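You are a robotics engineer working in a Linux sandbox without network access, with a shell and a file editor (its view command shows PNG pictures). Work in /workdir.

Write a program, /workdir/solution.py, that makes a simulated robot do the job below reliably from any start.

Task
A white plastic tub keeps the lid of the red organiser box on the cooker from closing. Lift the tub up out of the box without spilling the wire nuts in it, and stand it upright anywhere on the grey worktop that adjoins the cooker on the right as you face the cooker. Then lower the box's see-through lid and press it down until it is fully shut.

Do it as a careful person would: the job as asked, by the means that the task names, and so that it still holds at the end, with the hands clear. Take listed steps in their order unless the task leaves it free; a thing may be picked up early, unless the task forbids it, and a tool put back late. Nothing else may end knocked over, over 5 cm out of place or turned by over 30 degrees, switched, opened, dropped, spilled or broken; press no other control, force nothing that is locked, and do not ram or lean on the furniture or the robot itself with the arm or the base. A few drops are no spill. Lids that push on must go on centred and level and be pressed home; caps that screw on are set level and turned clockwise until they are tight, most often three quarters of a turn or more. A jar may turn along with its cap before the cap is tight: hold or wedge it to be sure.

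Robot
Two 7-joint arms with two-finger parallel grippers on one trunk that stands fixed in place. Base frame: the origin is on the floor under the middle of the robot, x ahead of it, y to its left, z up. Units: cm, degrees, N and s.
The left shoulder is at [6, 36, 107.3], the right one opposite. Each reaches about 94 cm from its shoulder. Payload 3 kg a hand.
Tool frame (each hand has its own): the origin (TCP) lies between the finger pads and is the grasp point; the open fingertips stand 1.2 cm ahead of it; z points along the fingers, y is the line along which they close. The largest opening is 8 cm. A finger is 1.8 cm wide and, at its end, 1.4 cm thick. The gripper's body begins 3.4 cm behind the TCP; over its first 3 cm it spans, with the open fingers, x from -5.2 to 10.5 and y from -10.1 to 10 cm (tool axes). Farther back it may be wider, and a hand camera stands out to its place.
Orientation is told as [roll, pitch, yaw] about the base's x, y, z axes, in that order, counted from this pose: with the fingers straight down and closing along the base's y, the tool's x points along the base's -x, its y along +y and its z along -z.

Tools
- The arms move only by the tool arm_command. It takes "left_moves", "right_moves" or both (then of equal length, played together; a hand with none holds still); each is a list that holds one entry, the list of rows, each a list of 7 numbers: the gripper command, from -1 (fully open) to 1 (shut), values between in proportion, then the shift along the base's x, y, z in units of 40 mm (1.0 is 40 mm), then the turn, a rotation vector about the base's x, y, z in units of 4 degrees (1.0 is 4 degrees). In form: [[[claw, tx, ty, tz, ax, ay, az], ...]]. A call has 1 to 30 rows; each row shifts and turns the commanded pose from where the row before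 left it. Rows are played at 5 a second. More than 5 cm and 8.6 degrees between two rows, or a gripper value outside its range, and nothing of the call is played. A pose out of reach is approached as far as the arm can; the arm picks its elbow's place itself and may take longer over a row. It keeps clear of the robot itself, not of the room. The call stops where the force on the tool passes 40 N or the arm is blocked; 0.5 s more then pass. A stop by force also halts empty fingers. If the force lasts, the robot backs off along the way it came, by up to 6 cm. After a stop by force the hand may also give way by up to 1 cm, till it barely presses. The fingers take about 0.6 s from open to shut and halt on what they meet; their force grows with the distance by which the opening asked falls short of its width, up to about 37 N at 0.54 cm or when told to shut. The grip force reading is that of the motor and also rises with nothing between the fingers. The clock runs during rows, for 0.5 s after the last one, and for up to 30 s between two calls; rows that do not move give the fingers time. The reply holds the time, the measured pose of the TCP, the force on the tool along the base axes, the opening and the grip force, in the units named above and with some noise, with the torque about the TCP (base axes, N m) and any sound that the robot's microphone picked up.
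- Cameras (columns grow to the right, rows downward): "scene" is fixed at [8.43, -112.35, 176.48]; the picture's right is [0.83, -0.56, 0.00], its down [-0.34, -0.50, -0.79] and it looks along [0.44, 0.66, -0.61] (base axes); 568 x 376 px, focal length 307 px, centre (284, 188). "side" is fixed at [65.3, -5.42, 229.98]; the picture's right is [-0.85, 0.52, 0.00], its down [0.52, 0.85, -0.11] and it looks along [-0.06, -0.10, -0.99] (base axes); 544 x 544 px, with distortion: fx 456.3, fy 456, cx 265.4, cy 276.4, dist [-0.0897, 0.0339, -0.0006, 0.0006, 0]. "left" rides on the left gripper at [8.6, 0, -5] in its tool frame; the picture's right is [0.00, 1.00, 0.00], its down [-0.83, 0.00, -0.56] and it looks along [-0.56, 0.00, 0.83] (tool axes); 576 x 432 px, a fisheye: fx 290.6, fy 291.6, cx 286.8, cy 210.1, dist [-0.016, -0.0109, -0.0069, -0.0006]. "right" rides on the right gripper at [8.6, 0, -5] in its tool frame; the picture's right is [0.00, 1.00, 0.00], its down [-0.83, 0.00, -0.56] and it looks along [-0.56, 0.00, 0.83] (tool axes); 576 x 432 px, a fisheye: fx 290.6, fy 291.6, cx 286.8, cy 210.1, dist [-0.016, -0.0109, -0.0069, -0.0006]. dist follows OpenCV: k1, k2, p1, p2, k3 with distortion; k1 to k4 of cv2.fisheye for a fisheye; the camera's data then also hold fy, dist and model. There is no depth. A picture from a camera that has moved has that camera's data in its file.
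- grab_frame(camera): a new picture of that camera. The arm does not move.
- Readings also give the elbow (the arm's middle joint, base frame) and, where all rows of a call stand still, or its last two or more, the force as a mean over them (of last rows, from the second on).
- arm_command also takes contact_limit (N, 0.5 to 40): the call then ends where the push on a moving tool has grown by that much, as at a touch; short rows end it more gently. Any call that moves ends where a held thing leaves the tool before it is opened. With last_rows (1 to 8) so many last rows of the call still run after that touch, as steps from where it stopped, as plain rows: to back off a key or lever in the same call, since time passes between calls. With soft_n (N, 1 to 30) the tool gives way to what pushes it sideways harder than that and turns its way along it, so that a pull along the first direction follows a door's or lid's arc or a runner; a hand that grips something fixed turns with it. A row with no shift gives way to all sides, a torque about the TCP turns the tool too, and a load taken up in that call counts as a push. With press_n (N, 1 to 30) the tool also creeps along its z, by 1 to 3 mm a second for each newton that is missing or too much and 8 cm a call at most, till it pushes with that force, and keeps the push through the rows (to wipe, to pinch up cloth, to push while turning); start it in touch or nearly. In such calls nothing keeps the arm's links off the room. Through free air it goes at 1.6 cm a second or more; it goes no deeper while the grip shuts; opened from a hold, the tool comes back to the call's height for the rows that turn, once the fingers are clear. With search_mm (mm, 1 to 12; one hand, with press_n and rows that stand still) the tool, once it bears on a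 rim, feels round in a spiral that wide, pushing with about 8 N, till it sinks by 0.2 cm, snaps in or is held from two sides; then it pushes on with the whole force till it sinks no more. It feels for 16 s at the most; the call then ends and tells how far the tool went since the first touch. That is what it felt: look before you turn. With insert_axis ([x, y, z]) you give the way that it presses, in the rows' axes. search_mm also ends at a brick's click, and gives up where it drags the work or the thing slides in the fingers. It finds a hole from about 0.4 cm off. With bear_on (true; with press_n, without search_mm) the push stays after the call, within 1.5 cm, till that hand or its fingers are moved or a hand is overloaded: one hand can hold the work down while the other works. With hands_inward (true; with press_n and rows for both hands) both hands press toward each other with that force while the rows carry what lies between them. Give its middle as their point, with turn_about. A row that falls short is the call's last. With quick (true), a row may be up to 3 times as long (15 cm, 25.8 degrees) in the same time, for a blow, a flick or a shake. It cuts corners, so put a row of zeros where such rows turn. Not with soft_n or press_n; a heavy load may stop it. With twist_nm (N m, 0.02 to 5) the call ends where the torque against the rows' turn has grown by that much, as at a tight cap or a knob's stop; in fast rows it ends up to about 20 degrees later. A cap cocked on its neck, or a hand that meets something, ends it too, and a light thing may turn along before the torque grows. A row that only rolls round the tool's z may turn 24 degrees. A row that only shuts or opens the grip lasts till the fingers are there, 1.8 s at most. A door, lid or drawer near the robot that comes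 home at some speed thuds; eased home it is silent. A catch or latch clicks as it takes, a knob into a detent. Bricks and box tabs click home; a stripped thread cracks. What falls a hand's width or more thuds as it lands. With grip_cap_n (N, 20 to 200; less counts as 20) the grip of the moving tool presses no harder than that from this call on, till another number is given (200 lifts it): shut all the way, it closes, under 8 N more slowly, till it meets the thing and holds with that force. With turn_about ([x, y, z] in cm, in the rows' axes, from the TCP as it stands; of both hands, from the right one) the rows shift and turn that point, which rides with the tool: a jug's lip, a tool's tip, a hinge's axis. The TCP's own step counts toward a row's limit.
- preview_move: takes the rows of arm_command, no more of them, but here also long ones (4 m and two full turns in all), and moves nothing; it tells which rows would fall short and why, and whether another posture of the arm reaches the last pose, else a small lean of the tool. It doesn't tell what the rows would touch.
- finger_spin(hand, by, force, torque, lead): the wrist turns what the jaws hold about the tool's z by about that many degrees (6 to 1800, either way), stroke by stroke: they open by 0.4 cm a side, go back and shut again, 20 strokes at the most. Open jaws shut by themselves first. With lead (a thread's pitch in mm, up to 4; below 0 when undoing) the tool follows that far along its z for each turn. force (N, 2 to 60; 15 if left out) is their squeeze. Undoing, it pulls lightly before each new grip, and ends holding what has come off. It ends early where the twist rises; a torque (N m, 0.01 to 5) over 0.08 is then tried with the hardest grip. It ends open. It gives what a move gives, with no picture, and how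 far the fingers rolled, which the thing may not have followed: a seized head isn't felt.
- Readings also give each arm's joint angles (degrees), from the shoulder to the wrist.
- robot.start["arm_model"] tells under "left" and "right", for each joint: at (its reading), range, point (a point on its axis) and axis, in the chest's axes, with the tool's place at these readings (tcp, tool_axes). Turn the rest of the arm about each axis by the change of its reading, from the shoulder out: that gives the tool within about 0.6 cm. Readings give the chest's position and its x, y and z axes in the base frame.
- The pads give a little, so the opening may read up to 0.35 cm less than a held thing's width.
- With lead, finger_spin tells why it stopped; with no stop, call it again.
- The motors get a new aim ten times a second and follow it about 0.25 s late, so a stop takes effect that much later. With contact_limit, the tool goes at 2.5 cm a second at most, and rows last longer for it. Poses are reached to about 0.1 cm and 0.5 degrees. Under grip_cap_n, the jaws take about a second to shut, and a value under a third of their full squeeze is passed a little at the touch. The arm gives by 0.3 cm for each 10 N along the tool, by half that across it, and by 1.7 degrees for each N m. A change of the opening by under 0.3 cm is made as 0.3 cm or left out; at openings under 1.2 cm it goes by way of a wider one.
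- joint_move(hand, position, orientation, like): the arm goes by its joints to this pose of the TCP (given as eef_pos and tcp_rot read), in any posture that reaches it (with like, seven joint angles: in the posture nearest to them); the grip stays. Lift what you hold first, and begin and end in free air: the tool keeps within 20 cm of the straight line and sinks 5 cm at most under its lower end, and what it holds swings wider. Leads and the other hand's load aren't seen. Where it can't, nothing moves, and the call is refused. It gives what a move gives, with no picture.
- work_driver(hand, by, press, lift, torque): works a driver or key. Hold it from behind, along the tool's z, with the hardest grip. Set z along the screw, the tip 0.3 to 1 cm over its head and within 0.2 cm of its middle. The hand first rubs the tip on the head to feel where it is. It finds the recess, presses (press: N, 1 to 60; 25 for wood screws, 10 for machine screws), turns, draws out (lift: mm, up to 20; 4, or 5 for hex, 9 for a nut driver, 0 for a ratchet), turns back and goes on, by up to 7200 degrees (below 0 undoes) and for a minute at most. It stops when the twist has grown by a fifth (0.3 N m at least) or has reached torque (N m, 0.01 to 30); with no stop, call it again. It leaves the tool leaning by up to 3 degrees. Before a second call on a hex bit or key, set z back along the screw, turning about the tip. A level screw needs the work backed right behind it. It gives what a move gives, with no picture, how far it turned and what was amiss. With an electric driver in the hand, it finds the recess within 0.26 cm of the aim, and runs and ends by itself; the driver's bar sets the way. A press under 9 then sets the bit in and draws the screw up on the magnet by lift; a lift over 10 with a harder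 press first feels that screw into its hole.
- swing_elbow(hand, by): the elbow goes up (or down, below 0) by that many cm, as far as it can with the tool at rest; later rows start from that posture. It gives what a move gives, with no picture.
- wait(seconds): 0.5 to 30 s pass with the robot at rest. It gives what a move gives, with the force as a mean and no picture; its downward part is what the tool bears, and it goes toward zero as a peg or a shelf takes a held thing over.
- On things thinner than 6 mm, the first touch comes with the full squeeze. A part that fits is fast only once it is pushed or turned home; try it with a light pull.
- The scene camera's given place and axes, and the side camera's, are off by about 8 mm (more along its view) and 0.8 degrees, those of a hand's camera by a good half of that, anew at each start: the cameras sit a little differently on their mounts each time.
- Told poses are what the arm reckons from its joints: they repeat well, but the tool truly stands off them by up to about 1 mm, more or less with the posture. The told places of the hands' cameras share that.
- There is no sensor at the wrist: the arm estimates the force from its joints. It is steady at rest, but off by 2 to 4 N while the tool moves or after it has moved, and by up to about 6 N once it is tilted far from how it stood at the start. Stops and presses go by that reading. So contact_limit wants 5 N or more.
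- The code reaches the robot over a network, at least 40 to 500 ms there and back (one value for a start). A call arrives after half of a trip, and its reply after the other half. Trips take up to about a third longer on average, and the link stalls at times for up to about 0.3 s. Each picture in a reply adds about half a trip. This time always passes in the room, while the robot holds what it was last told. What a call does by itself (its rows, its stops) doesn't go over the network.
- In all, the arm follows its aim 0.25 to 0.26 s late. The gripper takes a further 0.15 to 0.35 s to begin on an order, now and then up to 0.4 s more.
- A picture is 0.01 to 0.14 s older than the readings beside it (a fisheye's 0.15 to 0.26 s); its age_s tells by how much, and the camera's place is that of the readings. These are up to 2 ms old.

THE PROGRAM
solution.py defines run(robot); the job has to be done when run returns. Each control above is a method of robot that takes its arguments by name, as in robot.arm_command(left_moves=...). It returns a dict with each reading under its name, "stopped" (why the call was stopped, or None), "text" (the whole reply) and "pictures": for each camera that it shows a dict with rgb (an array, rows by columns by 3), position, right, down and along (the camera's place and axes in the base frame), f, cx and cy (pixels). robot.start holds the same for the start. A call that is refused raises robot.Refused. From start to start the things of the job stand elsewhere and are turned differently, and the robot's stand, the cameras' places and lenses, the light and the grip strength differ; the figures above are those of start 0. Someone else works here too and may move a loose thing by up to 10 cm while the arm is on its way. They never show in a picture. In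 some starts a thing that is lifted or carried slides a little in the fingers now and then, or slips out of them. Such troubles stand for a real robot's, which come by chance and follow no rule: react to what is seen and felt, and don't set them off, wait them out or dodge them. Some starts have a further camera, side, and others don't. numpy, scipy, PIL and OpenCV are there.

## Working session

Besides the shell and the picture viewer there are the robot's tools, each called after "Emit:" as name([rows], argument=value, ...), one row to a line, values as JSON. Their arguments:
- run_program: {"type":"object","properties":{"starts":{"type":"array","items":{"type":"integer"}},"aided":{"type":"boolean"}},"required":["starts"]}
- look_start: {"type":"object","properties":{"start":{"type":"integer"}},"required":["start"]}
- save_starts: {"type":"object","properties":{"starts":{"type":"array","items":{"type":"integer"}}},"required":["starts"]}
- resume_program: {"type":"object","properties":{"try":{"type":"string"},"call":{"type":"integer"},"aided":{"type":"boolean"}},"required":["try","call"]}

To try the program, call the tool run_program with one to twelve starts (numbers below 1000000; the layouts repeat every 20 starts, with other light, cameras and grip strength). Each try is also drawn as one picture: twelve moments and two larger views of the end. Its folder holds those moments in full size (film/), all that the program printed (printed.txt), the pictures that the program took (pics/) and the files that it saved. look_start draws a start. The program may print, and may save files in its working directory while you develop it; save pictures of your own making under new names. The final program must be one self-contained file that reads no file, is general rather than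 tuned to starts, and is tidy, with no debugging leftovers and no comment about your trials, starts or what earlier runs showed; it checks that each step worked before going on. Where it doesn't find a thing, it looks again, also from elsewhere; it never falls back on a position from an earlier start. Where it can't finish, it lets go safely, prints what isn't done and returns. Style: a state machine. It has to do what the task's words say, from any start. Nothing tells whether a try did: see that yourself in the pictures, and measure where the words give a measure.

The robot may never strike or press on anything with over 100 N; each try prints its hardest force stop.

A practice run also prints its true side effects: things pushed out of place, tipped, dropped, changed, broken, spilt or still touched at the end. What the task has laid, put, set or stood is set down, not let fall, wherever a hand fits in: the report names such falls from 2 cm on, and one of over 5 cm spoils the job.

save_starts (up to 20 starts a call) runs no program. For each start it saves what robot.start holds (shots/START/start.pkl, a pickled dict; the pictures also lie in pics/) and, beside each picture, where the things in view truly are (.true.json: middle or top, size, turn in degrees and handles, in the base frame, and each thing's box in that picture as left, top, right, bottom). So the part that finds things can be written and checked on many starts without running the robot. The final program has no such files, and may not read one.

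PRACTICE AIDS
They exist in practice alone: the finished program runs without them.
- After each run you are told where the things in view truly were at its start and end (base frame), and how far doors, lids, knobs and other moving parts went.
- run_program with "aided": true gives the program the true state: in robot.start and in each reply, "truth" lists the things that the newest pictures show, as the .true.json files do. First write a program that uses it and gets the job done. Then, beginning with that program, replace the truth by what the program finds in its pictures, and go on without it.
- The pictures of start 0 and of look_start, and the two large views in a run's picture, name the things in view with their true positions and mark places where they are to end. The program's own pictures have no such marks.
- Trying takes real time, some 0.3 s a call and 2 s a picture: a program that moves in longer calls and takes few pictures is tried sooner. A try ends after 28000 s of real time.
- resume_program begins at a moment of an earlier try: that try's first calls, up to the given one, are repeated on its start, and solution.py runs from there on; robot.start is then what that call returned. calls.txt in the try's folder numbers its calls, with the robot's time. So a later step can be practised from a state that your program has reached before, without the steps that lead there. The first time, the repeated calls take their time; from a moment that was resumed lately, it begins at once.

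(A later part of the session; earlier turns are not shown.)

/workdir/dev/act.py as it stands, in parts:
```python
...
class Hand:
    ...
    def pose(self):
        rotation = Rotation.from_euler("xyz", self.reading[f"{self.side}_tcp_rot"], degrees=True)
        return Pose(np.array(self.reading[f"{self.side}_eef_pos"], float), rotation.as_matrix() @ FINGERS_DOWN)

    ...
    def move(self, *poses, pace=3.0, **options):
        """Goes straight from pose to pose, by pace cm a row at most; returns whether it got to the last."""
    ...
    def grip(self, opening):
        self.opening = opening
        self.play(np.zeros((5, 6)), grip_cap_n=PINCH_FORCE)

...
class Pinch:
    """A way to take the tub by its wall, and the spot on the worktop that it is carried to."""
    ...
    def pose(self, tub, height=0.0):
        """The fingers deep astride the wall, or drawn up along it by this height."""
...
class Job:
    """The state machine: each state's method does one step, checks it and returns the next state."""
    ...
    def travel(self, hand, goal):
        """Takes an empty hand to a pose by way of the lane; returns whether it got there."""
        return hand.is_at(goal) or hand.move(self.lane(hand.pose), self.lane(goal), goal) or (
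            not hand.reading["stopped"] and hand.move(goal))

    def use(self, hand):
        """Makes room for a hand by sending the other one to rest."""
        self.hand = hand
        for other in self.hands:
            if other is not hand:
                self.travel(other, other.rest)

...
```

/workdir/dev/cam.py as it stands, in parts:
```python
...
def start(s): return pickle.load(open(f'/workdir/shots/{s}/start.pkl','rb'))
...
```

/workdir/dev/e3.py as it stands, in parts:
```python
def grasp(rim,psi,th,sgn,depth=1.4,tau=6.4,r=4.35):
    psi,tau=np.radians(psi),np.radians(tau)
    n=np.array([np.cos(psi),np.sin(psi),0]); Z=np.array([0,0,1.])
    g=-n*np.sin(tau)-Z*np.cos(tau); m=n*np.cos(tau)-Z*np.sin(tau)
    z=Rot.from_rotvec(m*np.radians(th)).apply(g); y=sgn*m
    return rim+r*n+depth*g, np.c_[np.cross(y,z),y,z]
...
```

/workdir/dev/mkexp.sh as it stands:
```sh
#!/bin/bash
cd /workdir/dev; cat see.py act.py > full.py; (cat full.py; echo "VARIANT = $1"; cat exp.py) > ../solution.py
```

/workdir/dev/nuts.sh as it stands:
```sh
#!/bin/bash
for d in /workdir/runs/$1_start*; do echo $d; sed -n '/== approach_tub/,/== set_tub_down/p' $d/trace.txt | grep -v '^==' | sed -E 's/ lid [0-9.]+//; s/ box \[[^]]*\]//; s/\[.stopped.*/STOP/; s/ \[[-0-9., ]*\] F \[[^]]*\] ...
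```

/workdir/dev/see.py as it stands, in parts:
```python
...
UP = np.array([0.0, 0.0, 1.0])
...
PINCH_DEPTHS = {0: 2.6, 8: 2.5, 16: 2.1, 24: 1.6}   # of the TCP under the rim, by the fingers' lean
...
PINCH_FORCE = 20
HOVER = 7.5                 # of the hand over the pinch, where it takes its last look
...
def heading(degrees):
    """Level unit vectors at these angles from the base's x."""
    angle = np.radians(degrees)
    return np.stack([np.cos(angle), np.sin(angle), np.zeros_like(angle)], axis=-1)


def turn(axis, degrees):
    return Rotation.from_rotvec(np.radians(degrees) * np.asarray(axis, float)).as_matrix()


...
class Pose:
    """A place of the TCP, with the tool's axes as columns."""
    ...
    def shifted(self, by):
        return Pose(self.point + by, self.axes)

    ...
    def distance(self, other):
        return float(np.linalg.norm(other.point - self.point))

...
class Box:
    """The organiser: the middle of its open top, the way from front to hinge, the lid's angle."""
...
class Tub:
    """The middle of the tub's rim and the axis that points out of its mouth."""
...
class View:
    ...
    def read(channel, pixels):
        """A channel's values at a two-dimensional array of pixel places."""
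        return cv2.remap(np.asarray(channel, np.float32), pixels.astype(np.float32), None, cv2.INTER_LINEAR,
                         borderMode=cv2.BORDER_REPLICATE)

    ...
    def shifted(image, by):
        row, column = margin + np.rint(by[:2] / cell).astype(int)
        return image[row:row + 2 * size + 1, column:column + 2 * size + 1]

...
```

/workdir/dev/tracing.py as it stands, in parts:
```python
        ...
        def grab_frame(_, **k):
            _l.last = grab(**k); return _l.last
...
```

```bash
cd /workdir; for s in 107 109 43; do echo; sed -n '/== approach_tub/,/== set_tub_down/p' runs/019_start$s/trace.txt | cut -c1-170; done; ls runs/019_start107 runs/019_start107/film
```

```text
== approach_tub -> PINCH_TUB t=30.1 right w=2.16 box ([70.7, 20.2, 97.48], np.float64(-0.4), 70.5) tub ([64.57, 20.09, 101.29], 0.7)
   pinch right 224.5711044680378 0 -1 [75.1, -21.9, 92.6]
   35.0 r 20 6 [61.56, 17.16, 98.8] [6.0, 1.0, -46.0] F [1.4, -0.4, -0.7] w 2.16  
   37.5 r 5  [61.56, 17.16, 98.78] [6.0, 1.0, -46.0] F [0.8, -0.5, -0.9] w 0.34  
== pinch_tub -> CARRY_TUB t=37.5 right w=0.34 box ([70.7, 20.2, 97.48], np.float64(-0.4), 70.5) tub ([64.57, 20.09, 101.29], 0.7)
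   41.1 r 7 12 [61.04, 16.54, 105.72] [6.0, 0.0, -46.0] F [0.4, 0.0, -1.6] w 0.32  
   45.5 r 19  [60.89, -6.53, 105.71] [6.0, 0.0, -46.0] F [0.8, 0.7, -1.7] w 0.32  
   47.6 r 5  [60.83, -6.54, 101.17] [7.0, 0.0, -46.0] F [0.4, -0.4, -1.1] w 0.27  
   51.8 r 18  [72.2, -24.9, 100.9] [6.0, 0.0, -46.0] F [1.0, 0.1, -2.0] w 0.27  
== carry_tub -> SET_TUB_DOWN t=51.8 right w=0.27 box ([70.7, 20.2, 97.48], np.float64(-0.4), 70.5) tub ([75.18, -21.96, 103.43], 0.1)
   56.9 r 38 5 [72.18, -24.85, 97.94] [6.0, 0.0, -46.0] F [1.1, -0.1, 0.1] w 0.27  ['stopped in row 23 (right hand): the force on the tool changed by as much as was asked
   58.2 r 16 5 [72.18, -24.87, 97.93] [6.0, 1.0, -46.0] F [0.8, -0.2, 0.3] w 0.27  ['stopped in row 4 (right hand): the force on the tool changed by as much as was asked;
   60.2 r 5  [72.18, -24.86, 97.93] [6.0, 0.0, -46.0] F [0.9, -0.2, -0.1] w 2.17  
   62.5 r 9  [71.67, -25.48, 105.4] [6.0, 0.0, -46.0] F [1.5, -0.3, -0.6] w 2.17  
== set_tub_down -> FIND_TUB t=62.5 right w=2.17 box ([70.7, 20.2, 97.48], np.float64(-0.4), 70.5) tub ([75.16, -21.93, 100.46], 0.1)

== approach_tub -> PINCH_TUB t=25.8 left w=2.22 box ([73.74, 29.67, 97.23], np.float64(0.1), 70.0) tub ([67.76, 29.89, 101.18], 0.8)
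   pinch left 135.07430830217075 0 1 [73.4, -9.4, 92.5]
   31.1 l 20 6 [64.76, 32.83, 99.1] [-7.0, 1.0, 45.0] F [-0.6, 0.2, -0.7] w 2.22  ['stopped in row 20 (left hand): the force on the tool changed by as much as was asked; 
   32.3 l 2  [64.76, 32.82, 99.43] [-7.0, 1.0, 45.0] F [-0.9, 0.9, -0.9] w 2.22  
   35.1 l 5  [64.75, 32.82, 99.42] [-7.0, 1.0, 45.0] F [-0.8, 1.0, -1.0] w 0.3  
== pinch_tub -> CARRY_TUB t=35.1 left w=0.3 box ([73.74, 29.67, 97.23], np.float64(0.1), 70.0) tub ([67.76, 29.89, 101.18], 0.8)
   38.8 l 7 12 [64.27, 33.42, 106.25] [-7.0, 1.0, 45.0] F [-0.3, 0.3, -2.1] w 0.3  
   43.6 l 20  [64.26, 8.73, 106.22] [-7.0, 0.0, 45.0] F [0.3, 0.4, -1.0] w 0.3  
   45.4 l 5  [64.2, 8.73, 101.71] [-7.0, 0.0, 45.0] F [1.6, 0.2, 0.4] w 0.29  
   49.0 l 14  [70.28, -6.52, 101.53] [-6.0, 0.0, 45.0] F [-0.3, 0.8, -0.8] w 0.29  
== carry_tub -> SET_TUB_DOWN t=49.0 left w=0.29 box ([73.74, 29.67, 97.23], np.float64(0.1), 70.0) tub ([73.28, -9.48, 103.27], 0.5)
   54.7 l 38 5 [70.25, -6.47, 98.5] [-6.0, 0.0, 45.0] F [0.6, 0.4, 1.4] w 0.29  ['stopped in row 25 (left hand): the force on the tool changed by as much as was asked; th
   56.4 l 17 5 [70.27, -6.46, 98.49] [-6.0, 0.0, 45.0] F [0.6, 0.3, 1.3] w 0.29  ['stopped in row 5 (left hand): the force on the tool changed by as much as was asked; th
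   58.7 l 5  [70.26, -6.46, 98.49] [-6.0, 0.0, 45.0] F [0.4, 0.3, 0.8] w 2.19  
   61.3 l 9  [69.65, -5.94, 105.89] [-6.0, 0.0, 45.0] F [0.2, 0.7, -1.3] w 2.19  
== set_tub_down -> FIND_TUB t=61.3 left w=2.19 box ([73.74, 29.67, 97.23], np.float64(0.1), 70.0) tub ([73.27, -9.42, 100.23], 0.5)

== approach_tub -> PINCH_TUB t=26.7 left w=2.24 box ([71.25, 25.13, 97.35], np.float64(-0.4), 70.0) tub ([65.22, 24.99, 101.14], 0.8)
   pinch left 134.61842697863273 0 1 [72.8, -14.0, 92.7]
   32.1 l 20 6 [62.35, 27.88, 98.51] [-6.0, 1.0, 45.0] F [0.2, 1.7, 2.4] w 2.24  
   34.5 l 5  [62.35, 27.9, 98.53] [-6.0, 1.0, 45.0] F [0.2, 1.7, 2.4] w 0.38  
== pinch_tub -> CARRY_TUB t=34.5 left w=0.38 box ([71.25, 25.13, 97.35], np.float64(-0.4), 70.0) tub ([65.22, 24.99, 101.14], 0.8)
   38.4 l 7 12 [61.78, 28.49, 105.45] [-6.0, 0.0, 45.0] F [0.1, 0.9, -0.4] w 0.38  
   43.1 l 20  [61.67, 4.18, 105.42] [-7.0, -0.0, 44.0] F [-0.1, 3.3, -0.4] w 0.38  
   45.1 l 5  [61.61, 4.19, 100.94] [-6.0, -0.0, 44.0] F [-0.2, 1.4, 2.2] w 0.38  
   48.9 l 15  [70.05, -11.06, 100.82] [-7.0, 0.0, 44.0] F [-0.7, 3.2, 0.5] w 0.38  
== carry_tub -> SET_TUB_DOWN t=48.9 left w=0.38 box ([71.25, 25.13, 97.35], np.float64(-0.4), 70.0) tub ([72.86, -13.98, 103.48], 0.2)
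   54.6 l 39 5 [69.97, -11.06, 97.61] [-7.0, 0.0, 44.0] F [0.6, 2.0, 2.8] w 0.38  ['stopped in row 25 (left hand): the force on the tool changed by as much as was asked; 
   56.2 l 16 5 [70.04, -11.12, 97.63] [-7.0, 0.0, 44.0] F [0.3, 2.1, 2.7] w 0.38  ['stopped in row 4 (left hand): the force on the tool changed by as much as was asked; t
   58.4 l 5  [70.04, -11.12, 97.63] [-7.0, 0.0, 44.0] F [0.4, 2.1, 1.7] w 2.17  
   61.1 l 9  [69.49, -10.43, 105.03] [-7.0, 0.0, 44.0] F [-0.5, 1.0, 1.7] w 2.17  
== set_tub_down -> FIND_TUB t=61.1 left w=2.17 box ([71.25, 25.13, 97.35], np.float64(-0.4), 70.0) tub ([72.85, -14.04, 100.29], 0.2)
runs/019_start107:
calls.txt
film
film.png
log.pkl
pics
printed.txt
solution.py
trace.txt

runs/019_start107/film:
00_0s.png
01_13s.png
02_23s.png
03_38s.png
04_46s.png
05_57s.png
06_63s.png
07_76s.png
08_86s.png
09_98s.png
10_106s.png
11_115s.png
```

Emit:
run_program(starts=[107,109,43], aided=true)

```text
start 107: the program ran to its end; ended at 115 s after 41 calls; force stops 0; side effects: none; picture: runs/020_start107/film.png
truly, at the start (base frame, cm): empty mixing cup middle [64.7, 20.0, 97.2], turned 0.0 degrees; right worktop top [93.0, -55.0, 92.2], turned 0.0 degrees; screw organiser lid middle [78.9, 20.0, 110.0], turned to 71.9 degrees (shut 0.0, open 100.0)
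truly, at the end (base frame, cm): empty mixing cup middle [75.0, -22.0, 96.2], turned 4.0 degrees; right worktop top [93.0, -55.0, 92.2], turned 0.0 degrees; screw organiser lid middle [70.4, 20.0, 98.2], turned to -0.0 degrees (shut 0.0, open 100.0)
truly, parts that move: screw organiser lid turns from 0 (shut) to 100 (open) degrees: 71.9 at the start, -0 to 71.9 on the way, -0 at the end; range front right knob turns from 180 (shut) to 0 (open) degrees: 180 at the start, 180 to 180 on the way, 180 at the end; range oven dial turns from 0 (shut) to 260 (open) degrees: 0 at the start, 0 to 0 on the way, 0 at the end; near base cabinet drawer slides from 0 (shut) to 360 (open) mm: 0 at the start, 0 to 0 on the way, 0 at the end; range back right knob turns from 180 (shut) to 0 (open) degrees: 180 at the start, 180 to 180 on the way, 180 at the end
Done: the tub stands on the worktop and the lid is shut.

start 109: the program ran to its end; ended at 112 s after 39 calls; force stops 0; side effects: none; picture: runs/020_start109/film.png
truly, at the start (base frame, cm): empty mixing cup middle [68.0, 30.0, 97.2], turned 0.0 degrees; right worktop top [93.0, -45.0, 92.2], turned 0.0 degrees; screw organiser lid middle [82.2, 30.0, 110.0], turned to 72.0 degrees (shut 0.0, open 100.0)
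truly, at the end (base frame, cm): empty mixing cup middle [74.0, -9.2, 96.2], turned -5.0 degrees; right worktop top [93.0, -45.0, 92.2], turned 0.0 degrees; screw organiser lid middle [73.7, 30.0, 98.2], turned to -0.0 degrees (shut 0.0, open 100.0)
truly, parts that move: screw organiser lid turns from 0 (shut) to 100 (open) degrees: 72 at the start, -0 to 72 on the way, -0 at the end; range front right knob turns from 180 (shut) to 0 (open) degrees: 180 at the start, 180 to 180 on the way, 180 at the end; range oven dial turns from 0 (shut) to 260 (open) degrees: 0 at the start, 0 to 0 on the way, 0 at the end; near base cabinet drawer slides from 0 (shut) to 360 (open) mm: 0 at the start, 0 to 0 on the way, 0 at the end
Done: the tub stands on the worktop and the lid is shut.

start 43: the program ran to its end; ended at 116 s after 40 calls; force stops 0; side effects: wire nut tipped; wire nut tipped; wire nut tipped; wire nut was pushed out of place; wire nut was pushed out of place; wire nut was pushed out of place; picture: runs/020_start43/film.png
truly, at the start (base frame, cm): empty mixing cup middle [65.4, 25.0, 97.2], turned 0.0 degrees; right worktop top [93.0, -50.0, 92.2], turned 0.0 degrees; screw organiser lid middle [79.6, 25.0, 110.0], turned to 71.9 degrees (shut 0.0, open 100.0)
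truly, at the end (base frame, cm): empty mixing cup middle [72.6, -14.0, 96.2], turned -5.0 degrees; right worktop top [93.0, -50.0, 92.2], turned 0.0 degrees; screw organiser lid middle [71.1, 25.0, 98.2], turned to -0.0 degrees (shut 0.0, open 100.0)
truly, parts that move: screw organiser lid turns from 0 (shut) to 100 (open) degrees: 71.9 at the start, -0 to 71.9 on the way, -0 at the end; range front right knob turns from 180 (shut) to 0 (open) degrees: 180 at the start, 180 to 180 on the way, 180 at the end; range oven dial turns from 0 (shut) to 260 (open) degrees: 0 at the start, 0 to 0 on the way, 0 at the end; near base cabinet drawer slides from 0 (shut) to 360 (open) mm: 0 at the start, 0 to 0 on the way, 0 at the end
Done: the tub stands on the worktop and the lid is shut.
```

```bash
cd /workdir; for s in 107 109 43; do echo; sed -n '/== approach_tub/,/== set_tub_down/p' runs/020_start$s/trace.txt | grep -v '^==' | sed -E 's/ lid [0-9.]+//; s/ box \[[^]]*\]//; s/\[.stopped.*/STOP/; s/ \[[-0-9., ]*\] F \[[^]]*\]//' | cut -c1-200; done; sed -n 1,60p runs/020_start43/calls.txt | cut -c1-120 | sed -n 10,24p
```

```text
   pinch right 224.62515165159022 0 -1 [75.1, -21.9, 92.6]
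   35.0 r 20 6 [61.55, 17.2, 98.72] w 2.16  cup [64.7, 20.0, 97.2] 0 n[-1.2, -1.2, -2.4]/0 n[1.2, -1.2, -2.4]/0 n[1.2, 1.2, -2.4]/0 
   37.5 r 5  [61.55, 17.2, 98.72] w 0.32  cup [64.4, 20.1, 97.3] 1 n[-1.1, -1.4, -2.5]/1 n[1.3, -1.4, -2.4]/1 n[1.2, 1.1, -2.4]/1 
   41.2 r 7 12 [61.0, 16.6, 105.77] w 0.32  cup [63.8, 19.5, 104.3] 2 n[-1.0, -1.4, -2.4]/2 n[1.4, -1.4, -2.3]/2 n[1.3, 1.1, -2.3]/2 
   45.6 r 19  [60.82, -6.61, 105.73] w 0.32  cup [63.6, -3.7, 104.3] 2 n[-1.0, -1.4, -2.4]/2 n[1.4, -1.4, -2.4]/2 n[1.3, 1.1, -2.4]/2 
   47.1 r 5  [60.92, -6.56, 101.22] w 0.32  cup [63.7, -3.7, 99.8] 2 n[-1.0, -1.4, -2.4]/2 n[1.4, -1.3, -2.4]/2 n[1.3, 1.2, -2.4]/2 
   51.3 r 18  [72.12, -24.94, 100.9] w 0.32  cup [75.0, -22.1, 99.5] 2 n[-1.1, -1.4, -2.5]/2 n[1.3, -1.3, -2.4]/2 n[1.2, 1.1, -2.4]/2 
   57.2 r 37 5 [72.13, -24.91, 97.71] w 0.32  cup [75.0, -22.0, 96.3] 2 n[-1.1, -1.4, -2.4]/2 n[1.3, -1.4, -2.4]/2 n[1.2, 1.1, -2.3]/2 STOP
   58.5 r 14 5 [72.14, -24.91, 97.7] w 0.32  cup [75.0, -22.1, 96.3] 2 n[-1.1, -1.3, -2.4]/2 n[1.3, -1.3, -2.4]/2 n[1.2, 1.2, -2.4]/2 STOP
   60.5 r 5  [72.13, -24.91, 97.71] w 2.23  cup [75.0, -22.0, 96.2] 0 n[-1.2, -1.4, -2.4]/0 n[1.3, -1.4, -2.4]/0 n[1.2, 1.1, -2.4]/0 
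   62.8 r 9  [71.46, -25.56, 105.11] w 2.23  cup [75.0, -22.0, 96.2] 0 n[-1.2, -1.4, -2.4]/0 n[1.3, -1.4, -2.4]/0 n[1.2, 1.1, -2.4]/0 

   pinch left 134.9975810810407 0 1 [73.9, -9.4, 92.5]
   31.2 l 20 6 [64.83, 32.82, 98.63] w 2.22  cup [68.0, 30.0, 97.2] 0 n[-1.2, 1.2, -2.4]/0 n[1.2, 1.2, -2.4]/0 n[1.2, -1.2, -2.4]/0 
   34.0 l 5  [64.82, 32.83, 98.64] w 0.32  cup [67.7, 29.9, 97.3] 1 n[-1.0, 1.4, -2.5]/1 n[1.3, 1.4, -2.4]/1 n[1.2, -1.1, -2.4]/1 
   37.8 l 7 12 [64.28, 33.42, 105.42] w 0.29  cup [67.2, 30.6, 104.0] 3 n[-0.9, 1.4, -2.4]/3 n[1.5, 1.3, -2.3]/3 n[1.3, -1.1, -2.3]/3 
   42.6 l 20  [64.3, 8.71, 105.46] w 0.29  cup [67.2, 5.9, 104.0] 3 n[-0.9, 1.4, -2.4]/3 n[1.5, 1.3, -2.3]/3 n[1.3, -1.1, -2.3]/3 
   44.3 l 5  [64.35, 8.8, 100.88] w 0.29  cup [67.3, 6.0, 99.5] 3 n[-0.9, 1.4, -2.4]/3 n[1.5, 1.3, -2.3]/3 n[1.3, -1.1, -2.4]/3 
   47.9 l 14  [70.9, -6.43, 100.7] w 0.29  cup [73.8, -9.3, 99.3] 3 n[-0.9, 1.5, -2.4]/3 n[1.5, 1.4, -2.3]/3 n[1.3, -1.0, -2.4]/3 
   53.6 l 38 5 [70.97, -6.39, 97.76] w 0.29  cup [73.9, -9.2, 96.4] 3 n[-0.9, 1.4, -2.4]/3 n[1.5, 1.3, -2.3]/3 n[1.3, -1.1, -2.4]/3 STOP
   55.3 l 17 5 [70.98, -6.38, 97.74] w 0.29  cup [73.9, -9.2, 96.4] 3 n[-0.9, 1.4, -2.5]/3 n[1.5, 1.3, -2.4]/3 n[1.3, -1.1, -2.4]/3 STOP
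   57.5 l 5  [70.97, -6.4, 97.74] w 2.19  cup [74.0, -9.2, 96.2] 0 n[-1.1, 1.4, -2.4]/0 n[1.3, 1.4, -2.4]/0 n[1.8, -1.3, -2.4]/0 
   60.0 l 9  [70.4, -5.76, 105.13] w 2.19  cup [74.0, -9.2, 96.2] 0 n[-1.1, 1.4, -2.4]/0 n[1.3, 1.4, -2.4]/0 n[1.8, -1.3, -2.4]/0 

   pinch left 134.55621373776208 0 1 [72.8, -14.0, 92.7]
   32.1 l 20 6 [62.19, 28.0, 99.19] w 2.24  cup [65.4, 25.0, 97.2] 0 n[-1.2, 1.2, -2.4]/0 n[1.2, 1.2, -2.4]/0 n[1.2, -1.2, -2.4]/0 STOP
   33.3 l 2  [62.17, 28.03, 99.45] w 2.24  cup [65.4, 25.0, 97.2] 0 n[-1.2, 1.2, -2.4]/0 n[1.2, 1.2, -2.4]/0 n[1.2, -1.2, -2.4]/0 
   35.8 l 5  [62.17, 28.03, 99.46] w 0.35  cup [65.0, 25.1, 97.2] 1 n[-1.1, 1.3, -2.4]/1 n[1.3, 1.2, -2.4]/1 n[1.2, -1.2, -2.4]/1 
   39.6 l 7 12 [61.6, 28.6, 106.46] w 0.35  cup [64.5, 25.7, 104.3] 2 n[-1.1, 1.3, -2.4]/2 n[1.3, 1.2, -2.3]/2 n[1.2, -1.2, -2.3]/2 
   44.4 l 20  [61.41, 4.3, 106.5] w 0.35  cup [64.3, 1.3, 104.2] 2 n[-1.2, 1.3, -2.5]/2 n[1.5, 1.1, -3.1]/98 n[1.8, -0.9, -3.0]/98 
   46.2 l 5  [61.49, 4.35, 101.87] w 0.35  cup [64.4, 1.3, 99.5] 2 n[-1.2, 1.4, -2.4]/2 n[1.4, 1.2, -3.0]/98 n[1.8, -0.9, -3.0]/98 
   50.0 l 15  [69.73, -10.9, 101.65] w 0.35  cup [72.6, -13.9, 99.3] 1 n[-1.2, 1.3, -2.4]/1 n[1.5, 1.2, -3.0]/98 n[1.8, -0.9, -3.0]/98 
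   55.8 l 38 5 [69.74, -10.91, 98.61] w 0.35  cup [72.6, -13.9, 96.3] 1 n[-1.1, 1.3, -2.5]/1 n[1.5, 1.2, -3.1]/98 n[1.8, -0.9, -3.0]/98 STOP
   57.4 l 16 5 [69.75, -10.92, 98.62] w 0.35  cup [72.6, -13.9, 96.3] 1 n[-1.2, 1.3, -2.5]/1 n[1.5, 1.2, -3.1]/98 n[1.8, -0.9, -3.0]/97 STOP
   59.6 l 5  [69.75, -10.92, 98.63] w 2.24  cup [72.6, -14.0, 96.2] 0 n[-1.2, 1.4, -2.4]/0 n[1.5, 1.3, -3.0]/97 n[1.8, -0.8, -3.0]/97 
   62.3 l 9  [69.16, -10.28, 106.02] w 2.24  cup [72.6, -14.0, 96.2] 0 n[-1.2, 1.4, -2.4]/0 n[1.5, 1.3, -3.0]/97 n[1.8, -0.8, -3.0]/97 
10 19.7 s grab_frame
11 26.7 s arm_command
12 27.0 s grab_frame
13 32.1 s arm_command
14 33.3 s arm_command
15 35.8 s arm_command
16 39.6 s arm_command
17 44.4 s arm_command
18 46.2 s arm_command
19 50.0 s arm_command
20 55.8 s arm_command
21 57.4 s arm_command
22 59.6 s arm_command
23 62.3 s arm_command
24 62.6 s grab_frame
```

```bash
cd /workdir/dev; cat lk.py | head -30; grep -n look ../runs/020_start107/trace.txt | cut -c1-60; python - <<'E'
import pickle,cv2,numpy as np
L=[x for x in pickle.load(open('/workdir/runs/020_start107/log.pkl','rb')) if x[0]=='look']
im=[x[2]['pictures'][x[1]]['rgb'] for x in L]
print(len(im))
a=cv2.resize(im[4][100:400,140:440],None,fx=2,fy=2,interpolation=cv2.INTER_CUBIC); b=cv2.resize(im[5][100:400,140:440],None,fx=2,fy=2,interpolation=cv2.INTER_CUBIC)
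cv2.imwrite('/workdir/v/z.png',np.hstack([a,b])[...,::-1])
E
```

```text
import cv2,numpy as np,pickle,sys
def looks(run): return [x for x in pickle.load(open(f'/workdir/runs/{run}/log.pkl','rb')) if x[0]=='look']
def sheet(ims,cols=3,w=480):
    ims=[cv2.resize(i,(w,int(w*i.shape[0]/i.shape[1])),interpolation=cv2.INTER_AREA) for i in ims]
    while len(ims)%cols: ims.append(ims[0]*0)
    cv2.imwrite('/workdir/v/z.png',np.vstack([np.hstack(ims[r:r+cols]) for r in range(0,len(ims),cols)]))
if __name__=='__main__':
    ims=[]
    for a in sys.argv[1:]:
        run,ks=a.split(':'); L=looks(run)
        for k in ks.split(','):
            x=L[int(k)]; i=np.ascontiguousarray(x[2]['pictures'][x[1]]['rgb'][:,:,::-1]); cv2.putText(i,run[-4:]+':'+k,(5,25),0,0.8,(0,255,255),2); ims.append(i)
    sheet(ims)
1:   look 0 left  cup [64.7, 20.0, 97.2] 0 lid 71.9
5:   look 1 right  cup [64.7, 20.0, 97.2] 0 lid 71.9
9:   look 2 left  cup [64.7, 20.0, 97.2] 0 lid 71.9 box [70.
11:   look 3 left  cup [64.7, 20.0, 97.2] 0 lid 71.9 box [70
15:   look 4 right  cup [64.7, 20.0, 97.2] 0 lid 71.9 box [7
17:   look 5 right  cup [64.7, 20.0, 97.2] 0 lid 71.9 box [7
33:   look 6 right  cup [75.0, -22.0, 96.2] 0 lid 71.9 n[-1.
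37:   look 7 left  cup [75.0, -22.0, 96.2] 0 lid 71.9 box [7
45:   look 8 left  cup [75.0, -22.0, 96.2] 0 lid 7.6 box [70
53:   look 9 left  cup [75.0, -22.0, 96.2] 0 lid -0.0 box [7
10
```

View /workdir/v/z.png

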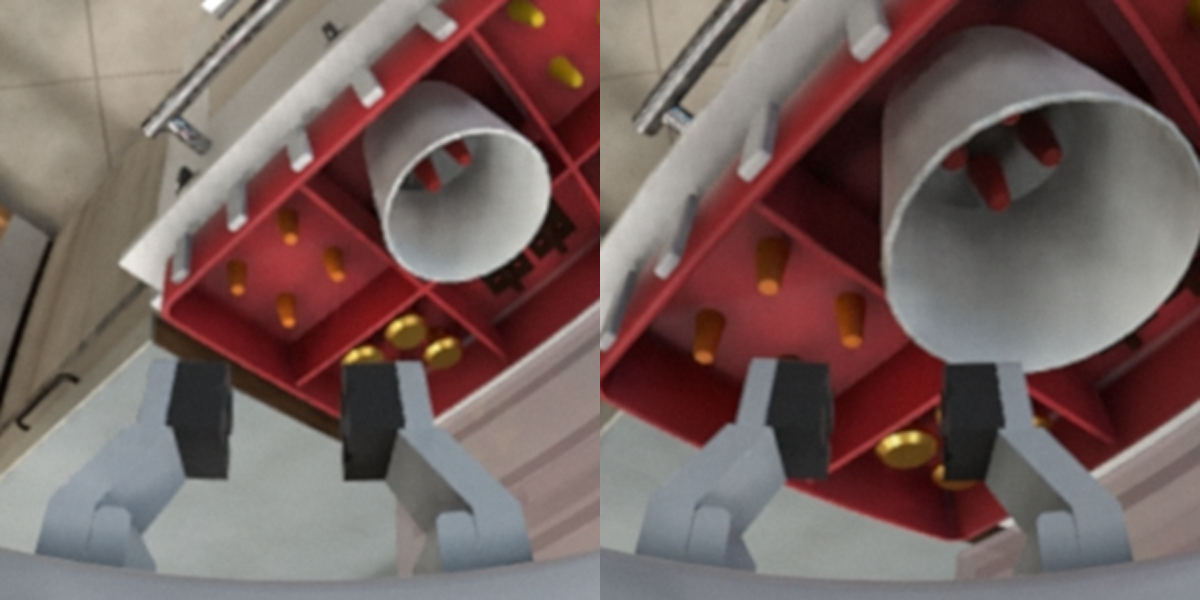

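```bash
cd /workdir/dev; cat > exp.py <<'E'


# ---- experiment: one pinch variant, ordinary carry across the box and back
def run(robot):
    off, depth, opening, cap, pretilt = VARIANT
    global PINCH_FORCE
    PINCH_DEPTHS[0] = depth; PINCH_FORCE = cap
    job = Job(robot)
    out = open('exp.txt', 'w')
    def things(hand):
        T = hand.reading['truth']; c = [t for t in T if 'cup' in t['name']][0]; p = np.array(c['centre'])
        nuts = [(np.array(t['centre']) - p, t['tilt']) for t in T if 'nut' in t['name'] and np.linalg.norm((np.array(t['centre']) - p)[:2]) < 4.5 and abs(t['centre'][2] - p[2]) < 4]
        return p, c['tilt'], nuts
    c = np.array([t for t in robot.start['truth'] if 'cup' in t['name']][0]['centre'])
    side = 'right' if c[1] < 22 else 'left'
    azimuth, flip = (180 + off, -1) if side == 'right' else (180 - off, 1)
    job.box = Box(c + [5.85, 0, 0.1], 0.0, 72.0); tub = Tub(c + 4 * UP, UP)
    hand = job.hands[side == 'right']; job.use(hand); hand.opening = opening
    pinch = Pinch(hand, azimuth, 0, flip, None)
    job.travel(hand, pinch.pose(tub, HOVER + 6)); robot.grab_frame(camera=side)
    hand.move(pinch.pose(tub, HOVER)); hand.move(pinch.pose(tub), pace=0.4, contact_limit=6)
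    print(VARIANT, side, 'off %.2f' % hand.pose.distance(pinch.pose(tub)), file=out)
    hand.grip(0.0); grasp = hand.pose; last = None
    def note(tag):
        nonlocal last
        p, tilt, nuts = things(hand); rel = p - hand.pose.point
        state = np.concatenate([rel, [tilt / 10, hand.width * 3], *[n for n, _ in nuts]])
        if last is None or len(state) != len(last) or np.abs(state - last).max() > 0.125:
            print(tag, hand.reading['time'], 'w', hand.width, 'rel', *rel.round(2), 't', tilt, '|', *[f'{n[0]:.1f},{n[1]:.1f}' + ('X' if t > 45 else '') for n, t in nuts], file=out, flush=True)
            last = state
        return any(t > 45 for _, t in nuts)
    note('shut')
    hand.move(grasp.shifted(7 * UP), pace=1.0)
    for k, y in enumerate([0, -8, -16, -24, -16, -8] * 4):
        if k: hand.move(grasp.shifted([0, y, 7]), pace=1.0)
        if not hand.holds or note(f'{k}'): break
    last = None; note('end')
E
./mkexp.sh "(38.6, 2.6, 1.5, 20, 0)"
```

```text
(no output)
```

Emit:
run_program(starts=[102,106,107,109,43], aided=true)

```text
start 102: the program ran to its end; ended at 21 s after 7 calls; force stops 0; side effects: wire nut tipped; wire nut tipped; wire nut tipped; wire nut was pushed out of place; wire nut was pushed out of place; wire nut was pushed out of place; picture: runs/021_start102/film.png
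truly, at the start (base frame, cm): empty mixing cup middle [63.0, 15.0, 97.2], turned 0.0 degrees; right worktop top [88.0, -60.0, 92.2], turned 0.0 degrees; screw organiser lid middle [77.2, 15.0, 110.0], turned to 72.0 degrees (shut 0.0, open 100.0)
truly, at the end (base frame, cm): empty mixing cup middle [63.1, 15.0, 104.2], turned 0.0 degrees; right worktop top [88.0, -60.0, 92.2], turned 0.0 degrees; screw organiser lid middle [77.2, 15.0, 110.0], turned to 72.0 degrees (shut 0.0, open 100.0); wire nut middle [62.0, 13.8, 101.8], turned -2.0 degrees; wire nut middle [62.4, 16.7, 101.2], turned -52.0 degrees; wire nut middle [64.6, 15.1, 101.2], turned 132.0 degrees; wire nut middle [64.2, 16.5, 101.2], turned -49.0 degrees; wire nut middle [60.7, 5.5, 94.4], turned -95.0 degrees; wire nut middle [65.1, 5.4, 94.4], turned -93.0 degrees; screw organiser middle [68.8, 15.0, 95.2], turned -90.0 degrees; wire nut middle [60.9, 0.5, 94.4], turned -93.0 degrees; wire nut middle [60.6, 24.6, 94.4], turned -89.0 degrees; wire nut middle [65.4, 0.6, 94.4], turned -94.0 degrees; wire nut middle [65.5, 24.5, 94.4], turned -85.0 degrees; cabinet knob middle [72.9, 5.1, 94.5], turned -87.0 degrees; old hinge middle [75.2, 13.0, 93.7], turned -93.0 degrees
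truly, parts that move: screw organiser lid turns from 0 (shut) to 100 (open) degrees: 72 at the start, 72 to 72 on the way, 72 at the end; range front right knob turns from 180 (shut) to 0 (open) degrees: 180 at the start, 180 to 180 on the way, 180 at the end

start 106: the program ran to its end; ended at 79 s after 30 calls; force stops 0; side effects: tint cup is still touched; picture: runs/021_start106/film.png
truly, at the start (base frame, cm): empty mixing cup middle [64.3, 25.0, 97.2], turned 0.0 degrees; right worktop top [93.0, -50.0, 92.2], turned 0.0 degrees; screw organiser lid middle [78.5, 25.0, 110.0], turned to 71.9 degrees (shut 0.0, open 100.0)
truly, at the end (base frame, cm): empty mixing cup middle [64.2, 17.0, 104.3], turned 0.0 degrees; right worktop top [93.0, -50.0, 92.2], turned 0.0 degrees; screw organiser lid middle [78.5, 25.0, 110.0], turned to 71.9 degrees (shut 0.0, open 100.0); wire nut middle [63.1, 18.2, 101.9], turned 0.0 degrees; wire nut middle [63.0, 15.8, 101.9], turned 0.0 degrees; wire nut middle [65.4, 18.2, 101.9], turned 0.0 degrees; wire nut middle [65.4, 15.8, 101.9], turned 0.0 degrees; wire nut middle [62.0, 15.5, 94.4], turned -95.0 degrees; wire nut middle [66.4, 15.4, 94.4], turned -93.0 degrees; wire nut middle [62.2, 10.5, 94.4], turned -93.0 degrees; screw organiser middle [70.1, 25.0, 95.2], turned -90.0 degrees; wire nut middle [66.7, 10.6, 94.4], turned -94.0 degrees; cabinet knob middle [74.2, 15.1, 94.5], turned -87.0 degrees; cabinet knob middle [74.0, 11.0, 94.5], turned -88.0 degrees; wire nut middle [61.9, 34.6, 94.4], turned -89.0 degrees; wire nut middle [66.8, 34.5, 94.4], turned -85.0 degrees
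truly, parts that move: screw organiser lid turns from 0 (shut) to 100 (open) degrees: 71.9 at the start, 71.9 to 71.9 on the way, 71.9 at the end; range oven dial turns from 0 (shut) to 260 (open) degrees: 0 at the start, 0 to 0 on the way, 0 at the end

start 107: the program ran to its end; ended at 77 s after 30 calls; force stops 0; side effects: tint cup is still touched; picture: runs/021_start107/film.png
truly, at the start (base frame, cm): empty mixing cup middle [64.7, 20.0, 97.2], turned 0.0 degrees; right worktop top [93.0, -55.0, 92.2], turned 0.0 degrees; screw organiser lid middle [78.9, 20.0, 110.0], turned to 71.9 degrees (shut 0.0, open 100.0)
truly, at the end (base frame, cm): empty mixing cup middle [64.5, 11.9, 104.3], turned 0.0 degrees; right worktop top [93.0, -55.0, 92.2], turned 0.0 degrees; screw organiser lid middle [78.9, 20.0, 110.0], turned to 71.9 degrees (shut 0.0, open 100.0); wire nut middle [65.8, 10.7, 101.9], turned 0.0 degrees; wire nut middle [65.7, 13.1, 101.9], turned 0.0 degrees; wire nut middle [62.4, 10.5, 94.4], turned -95.0 degrees; wire nut middle [62.6, 5.5, 94.4], turned -93.0 degrees; wire nut middle [66.8, 10.4, 94.4], turned -93.0 degrees; wire nut middle [67.1, 5.6, 94.4], turned -94.0 degrees; cabinet knob middle [74.6, 10.1, 94.5], turned -87.0 degrees; cabinet knob middle [74.4, 6.0, 94.5], turned -88.0 degrees; screw organiser middle [70.5, 20.0, 95.2], turned -90.0 degrees; cabinet knob middle [78.9, 10.5, 94.5], turned -89.0 degrees; cabinet knob middle [78.8, 6.0, 94.5], turned -85.0 degrees; range oven dial middle [60.0, 4.3, 85.2], turned to 0.0 degrees (shut 0.0, open 260.0); old hinge middle [76.9, 18.0, 93.7], turned -93.0 degrees
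truly, parts that move: screw organiser lid turns from 0 (shut) to 100 (open) degrees: 71.9 at the start, 71.9 to 71.9 on the way, 71.9 at the end; range front right knob turns from 180 (shut) to 0 (open) degrees: 180 at the start, 180 to 180 on the way, 180 at the end; range oven dial turns from 0 (shut) to 260 (open) degrees: 0 at the start, 0 to 0 on the way, 0 at the end

start 109: the program ran to its end; ended at 21 s after 7 calls; force stops 0; side effects: wire nut tipped; wire nut tipped; wire nut tipped; wire nut was pushed out of place; wire nut was pushed out of place; wire nut was pushed out of place; picture: runs/021_start109/film.png
truly, at the start (base frame, cm): empty mixing cup middle [68.0, 30.0, 97.2], turned 0.0 degrees; right worktop top [93.0, -45.0, 92.2], turned 0.0 degrees; screw organiser lid middle [82.2, 30.0, 110.0], turned to 72.0 degrees (shut 0.0, open 100.0)
truly, at the end (base frame, cm): empty mixing cup middle [68.0, 30.0, 104.2], turned 0.0 degrees; right worktop top [93.0, -45.0, 92.2], turned 0.0 degrees; screw organiser lid middle [82.2, 30.0, 110.0], turned to 72.0 degrees (shut 0.0, open 100.0); wire nut middle [66.8, 31.0, 101.8], turned -17.0 degrees; wire nut middle [67.0, 28.9, 101.2], turned 55.0 degrees; wire nut middle [69.8, 30.9, 101.2], turned 53.0 degrees; wire nut middle [69.5, 28.7, 101.2], turned 59.0 degrees; wire nut middle [65.6, 39.6, 94.4], turned -89.0 degrees; wire nut middle [70.5, 39.5, 94.4], turned -85.0 degrees; screw organiser middle [73.7, 30.0, 95.2], turned -90.0 degrees; wire nut middle [65.7, 44.1, 94.4], turned -90.0 degrees; wire nut middle [65.7, 20.5, 94.4], turned -95.0 degrees; wire nut middle [70.1, 44.2, 94.4], turned -89.0 degrees; wire nut middle [70.1, 20.4, 94.4], turned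 -93.0 degrees; cabinet knob middle [77.9, 39.7, 94.5], turned -96.0 degrees; old hinge middle [79.9, 32.2, 93.7], turned -88.0 degrees
truly, parts that move: screw organiser lid turns from 0 (shut) to 100 (open) degrees: 72 at the start, 72 to 72 on the way, 72 at the end; range front right knob turns from 180 (shut) to 0 (open) degrees: 180 at the start, 180 to 180 on the way, 180 at the end

start 43: the program ran to its end; ended at 21 s after 7 calls; force stops 0; side effects: wire nut tipped; wire nut tipped; wire nut was pushed out of place; wire nut was pushed out of place; wire nut was pushed out of place; tint cup is still touched; picture: runs/021_start43/film.png
truly, at the start (base frame, cm): empty mixing cup middle [65.4, 25.0, 97.2], turned 0.0 degrees; right worktop top [93.0, -50.0, 92.2], turned 0.0 degrees; screw organiser lid middle [79.6, 25.0, 110.0], turned to 71.9 degrees (shut 0.0, open 100.0)
truly, at the end (base frame, cm): empty mixing cup middle [65.3, 25.0, 104.1], turned 0.0 degrees; right worktop top [93.0, -50.0, 92.2], turned 0.0 degrees; screw organiser lid middle [79.6, 25.0, 110.0], turned to 71.9 degrees (shut 0.0, open 100.0); wire nut middle [64.2, 26.1, 101.7], turned -5.0 degrees; wire nut middle [64.4, 23.5, 101.1], turned 77.0 degrees; wire nut middle [67.1, 25.3, 101.1], turned -151.0 degrees; wire nut middle [67.1, 23.5, 102.0], turned -25.0 degrees; wire nut middle [63.0, 34.6, 94.4], turned -89.0 degrees; wire nut middle [67.9, 34.5, 94.4], turned -85.0 degrees; screw organiser middle [71.2, 25.0, 95.2], turned -90.0 degrees; wire nut middle [63.1, 39.1, 94.4], turned -90.0 degrees; wire nut middle [63.1, 15.5, 94.4], turned -95.0 degrees; wire nut middle [67.5, 39.2, 94.4], turned -89.0 degrees; wire nut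 middle [67.5, 15.4, 94.4], turned -93.0 degrees; cabinet knob middle [75.3, 34.7, 94.5], turned -96.0 degrees; old hinge middle [77.3, 27.2, 93.7], turned -88.0 degrees
truly, parts that move: screw organiser lid turns from 0 (shut) to 100 (open) degrees: 71.9 at the start, 71.9 to 71.9 on the way, 71.9 at the end; range front right knob turns from 180 (shut) to 0 (open) degrees: 180 at the start, 180 to 180 on the way, 180 at the end
```

```bash
cd /workdir/runs; tail -n 30 021_*/exp.txt
```

```text
==> 021_start102/exp.txt <==
(38.6, 2.6, 1.5, 20, 0) right off 0.12
shut 17.5 w 0.3 rel 3.2 2.49 -1.33 t 1 | -1.2,-1.2 -1.2,1.2 1.2,-1.2 1.2,1.2
0 20.5 w 0.24 rel 3.2 2.51 -1.5 t 1 | -1.1,-1.2 -0.7,1.7X 1.5,0.1X 1.1,1.5X
end 20.5 w 0.24 rel 3.2 2.51 -1.5 t 1 | -1.1,-1.2 -0.7,1.7X 1.5,0.1X 1.1,1.5X

==> 021_start106/exp.txt <==
(38.6, 2.6, 1.5, 20, 0) left off 0.06
shut 17.5 w 0.26 rel 3.23 -2.53 -1.38 t 1 | -1.2,1.2 -1.2,-1.2 1.2,1.2 1.2,-1.2
8 40.2 w 0.26 rel 3.1 -2.52 -1.4 t 1 | -1.1,1.1 -1.1,-1.3 1.3,1.1 1.3,-1.3
end 79.3 w 0.26 rel 3.15 -2.55 -1.41 t 1 | -1.2,1.2 -1.2,-1.2 1.2,1.2 1.2,-1.2

==> 021_start107/exp.txt <==
(38.6, 2.6, 1.5, 20, 0) right off 0.14
shut 16.6 w 0.27 rel 3.09 2.55 -1.38 t 1 | -1.1,-1.2 -1.1,1.2 1.3,-1.2 1.3,1.2
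end 76.5 w 0.27 rel 3.12 2.55 -1.38 t 1 | -1.2,-1.2 -1.2,1.2 1.2,-1.2 1.2,1.2

==> 021_start109/exp.txt <==
(38.6, 2.6, 1.5, 20, 0) left off 0.12
shut 17.7 w 0.27 rel 3.21 -2.52 -1.38 t 1 | -1.2,1.2 -1.2,-1.2 1.2,1.2 1.2,-1.2
0 20.8 w 0.27 rel 3.16 -2.59 -1.54 t 2 | -1.2,1.0 -1.0,-1.1X 1.8,0.9X 1.4,-1.3X
end 20.8 w 0.27 rel 3.16 -2.59 -1.54 t 2 | -1.2,1.0 -1.0,-1.1X 1.8,0.9X 1.4,-1.3X

==> 021_start43/exp.txt <==
(38.6, 2.6, 1.5, 20, 0) left off 0.10
shut 17.7 w 0.28 rel 3.18 -2.54 -1.38 t 1 | -1.1,1.2 -1.1,-1.2 1.2,1.3 1.2,-1.2
0 20.8 w 0.28 rel 3.2 -2.49 -1.58 t 1 | -1.1,1.1 -0.9,-1.5X 1.8,0.3X 1.8,-1.5
end 20.8 w 0.28 rel 3.2 -2.49 -1.58 t 1 | -1.1,1.1 -0.9,-1.5X 1.8,0.3X 1.8,-1.5
```

```bash
cd /workdir/dev; python - <<'E'
s=open('exp.py').read()
i=s.index("    note('shut')")
s=s[:i]+'''    note('shut')
    if pretilt:
        edge = tub.foot + 3.5 * heading(azimuth); R = turn(np.cross(UP, heading(azimuth)), pretilt)
        grasp = Pose(edge + R @ (grasp.point - edge), R @ grasp.axes)
        hand.move(grasp.shifted(0.1 * UP), pace=0.4); note('tilt')
    hand.move(grasp.shifted(7 * UP), pace=1.0)
    for k, y in enumerate([0, -8, -16, -24, -32]):
        if k: hand.move(grasp.shifted([0, y, 7]), pace=1.0)
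        if not hand.holds or note(f'{k}'): break
    last = None; note('end')
    hand.move(hand.pose.shifted([-22, 0, 25]), Pose(hand.rest.point, hand.pose.axes))
'''
open('exp.py','w').write(s)
E
./mkexp.sh "(38.6, 2.6, 1.5, 20, 6)"
```

```text
(no output)
```

Emit:
run_program(starts=[102,109,43], aided=true)

```text
start 102: the program ran to its end; ended at 38 s after 13 calls; force stops 0; side effects: tint cup is still touched; picture: runs/022_start102/film.png
truly, at the start (base frame, cm): empty mixing cup middle [63.0, 15.0, 97.2], turned 0.0 degrees; right worktop top [88.0, -60.0, 92.2], turned 0.0 degrees; screw organiser lid middle [77.2, 15.0, 110.0], turned to 72.0 degrees (shut 0.0, open 100.0)
truly, at the end (base frame, cm): empty mixing cup middle [39.3, -42.4, 134.4], turned -1.0 degrees; right worktop top [88.0, -60.0, 92.2], turned 0.0 degrees; screw organiser lid middle [77.2, 15.0, 110.0], turned to 72.0 degrees (shut 0.0, open 100.0); wire nut middle [38.3, -43.5, 131.7], turned -1.0 degrees; wire nut middle [38.3, -41.1, 131.9], turned -1.0 degrees; wire nut middle [40.7, -43.5, 132.0], turned -1.0 degrees; wire nut middle [40.7, -41.1, 132.2], turned -1.0 degrees
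truly, parts that move: screw organiser lid turns from 0 (shut) to 100 (open) degrees: 72 at the start, 72 to 72 on the way, 72 at the end; range front right knob turns from 180 (shut) to 0 (open) degrees: 180 at the start, 180 to 180 on the way, 180 at the end; range oven dial turns from 0 (shut) to 260 (open) degrees: 0 at the start, 0 to 0 on the way, 0 at the end

start 109: the program ran to its end; ended at 39 s after 13 calls; force stops 0; side effects: tint cup is still touched; picture: runs/022_start109/film.png
truly, at the start (base frame, cm): empty mixing cup middle [68.0, 30.0, 97.2], turned 0.0 degrees; right worktop top [93.0, -45.0, 92.2], turned 0.0 degrees; screw organiser lid middle [82.2, 30.0, 110.0], turned to 72.0 degrees (shut 0.0, open 100.0)
truly, at the end (base frame, cm): empty mixing cup middle [39.3, 42.4, 134.2], turned 0.0 degrees; right worktop top [93.0, -45.0, 92.2], turned 0.0 degrees; screw organiser lid middle [82.2, 30.0, 110.0], turned to 72.0 degrees (shut 0.0, open 100.0); wire nut middle [38.2, 43.5, 131.6], turned 0.0 degrees; wire nut middle [38.2, 41.1, 131.8], turned 0.0 degrees; wire nut middle [40.6, 43.5, 131.8], turned 0.0 degrees; wire nut middle [40.6, 41.1, 132.0], turned 0.0 degrees
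truly, parts that move: screw organiser lid turns from 0 (shut) to 100 (open) degrees: 72 at the start, 72 to 72 on the way, 72 at the end; range front right knob turns from 180 (shut) to 0 (open) degrees: 180 at the start, 180 to 180 on the way, 180 at the end; range oven dial turns from 0 (shut) to 260 (open) degrees: 0 at the start, 0 to 0 on the way, 0 at the end

start 43: the program ran to its end; ended at 27 s after 9 calls; force stops 0; side effects: wire nut tipped; wire nut tipped; wire nut tipped; wire nut was pushed out of place; wire nut was pushed out of place; wire nut was pushed out of place; picture: runs/022_start43/film.png
truly, at the start (base frame, cm): empty mixing cup middle [65.4, 25.0, 97.2], turned 0.0 degrees; right worktop top [93.0, -50.0, 92.2], turned 0.0 degrees; screw organiser lid middle [79.6, 25.0, 110.0], turned to 71.9 degrees (shut 0.0, open 100.0)
truly, at the end (base frame, cm): empty mixing cup middle [39.3, 42.4, 134.2], turned 1.0 degrees; right worktop top [93.0, -50.0, 92.2], turned 0.0 degrees; screw organiser lid middle [79.6, 25.0, 110.0], turned to 71.9 degrees (shut 0.0, open 100.0); wire nut middle [38.2, 43.6, 131.6], turned -8.0 degrees; wire nut middle [38.8, 41.7, 131.2], turned 49.0 degrees; wire nut middle [41.3, 43.5, 131.2], turned 75.0 degrees; wire nut middle [41.3, 41.3, 131.4], turned 89.0 degrees
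truly, parts that move: screw organiser lid turns from 0 (shut) to 100 (open) degrees: 71.9 at the start, 71.9 to 71.9 on the way, 71.9 at the end; range front right knob turns from 180 (shut) to 0 (open) degrees: 180 at the start, 180 to 180 on the way, 180 at the end
```

```bash
cd /workdir/runs; tail -n 30 022_*/exp.txt
```

```text
==> 022_start102/exp.txt <==
(38.6, 2.6, 1.5, 20, 6) right off 0.12
shut 17.5 w 0.3 rel 3.2 2.49 -1.33 t 1 | -1.2,-1.2 -1.2,1.2 1.2,-1.2 1.2,1.2
tilt 19.2 w 0.3 rel 3.25 2.58 -0.92 t 7 | -1.0,-1.0 -0.9,1.4 1.4,-1.0 1.5,1.4
end 32.4 w 0.3 rel 3.23 2.57 -0.93 t 7 | -1.0,-1.0 -0.9,1.4 1.4,-1.0 1.5,1.4

==> 022_start109/exp.txt <==
(38.6, 2.6, 1.5, 20, 6) left off 0.12
shut 17.7 w 0.27 rel 3.21 -2.52 -1.38 t 1 | -1.2,1.2 -1.2,-1.2 1.2,1.2 1.2,-1.2
tilt 19.5 w 0.27 rel 3.28 -2.67 -0.99 t 7 | -1.0,1.1 -1.0,-1.3 1.4,1.1 1.4,-1.3
end 32.4 w 0.29 rel 3.31 -2.66 -0.92 t 7 | -1.0,1.1 -1.0,-1.3 1.4,1.1 1.4,-1.3

==> 022_start43/exp.txt <==
(38.6, 2.6, 1.5, 20, 6) left off 0.25
shut 18.0 w 0.32 rel 3.18 -2.54 -1.35 t 1 | -1.3,1.1 -1.2,-1.2 1.1,1.2 1.2,-1.2
tilt 19.8 w 0.32 rel 3.21 -2.62 -1.02 t 6 | -1.0,1.0 -1.0,-1.4 1.4,1.1 1.4,-1.3
0 22.2 w 0.28 rel 3.25 -2.69 -1.09 t 7 | -1.1,1.1 -0.6,-0.8X 1.9,1.0X 1.9,-1.2X
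end 22.2 w 0.28 rel 3.25 -2.69 -1.09 t 7 | -1.1,1.1 -0.6,-0.8X 1.9,1.0X 1.9,-1.2X
```

```bash
cd /workdir/dev; ./mkexp.sh "(45, 2.7, 1.6, 200, 0)"
```

```text
(no output)
```

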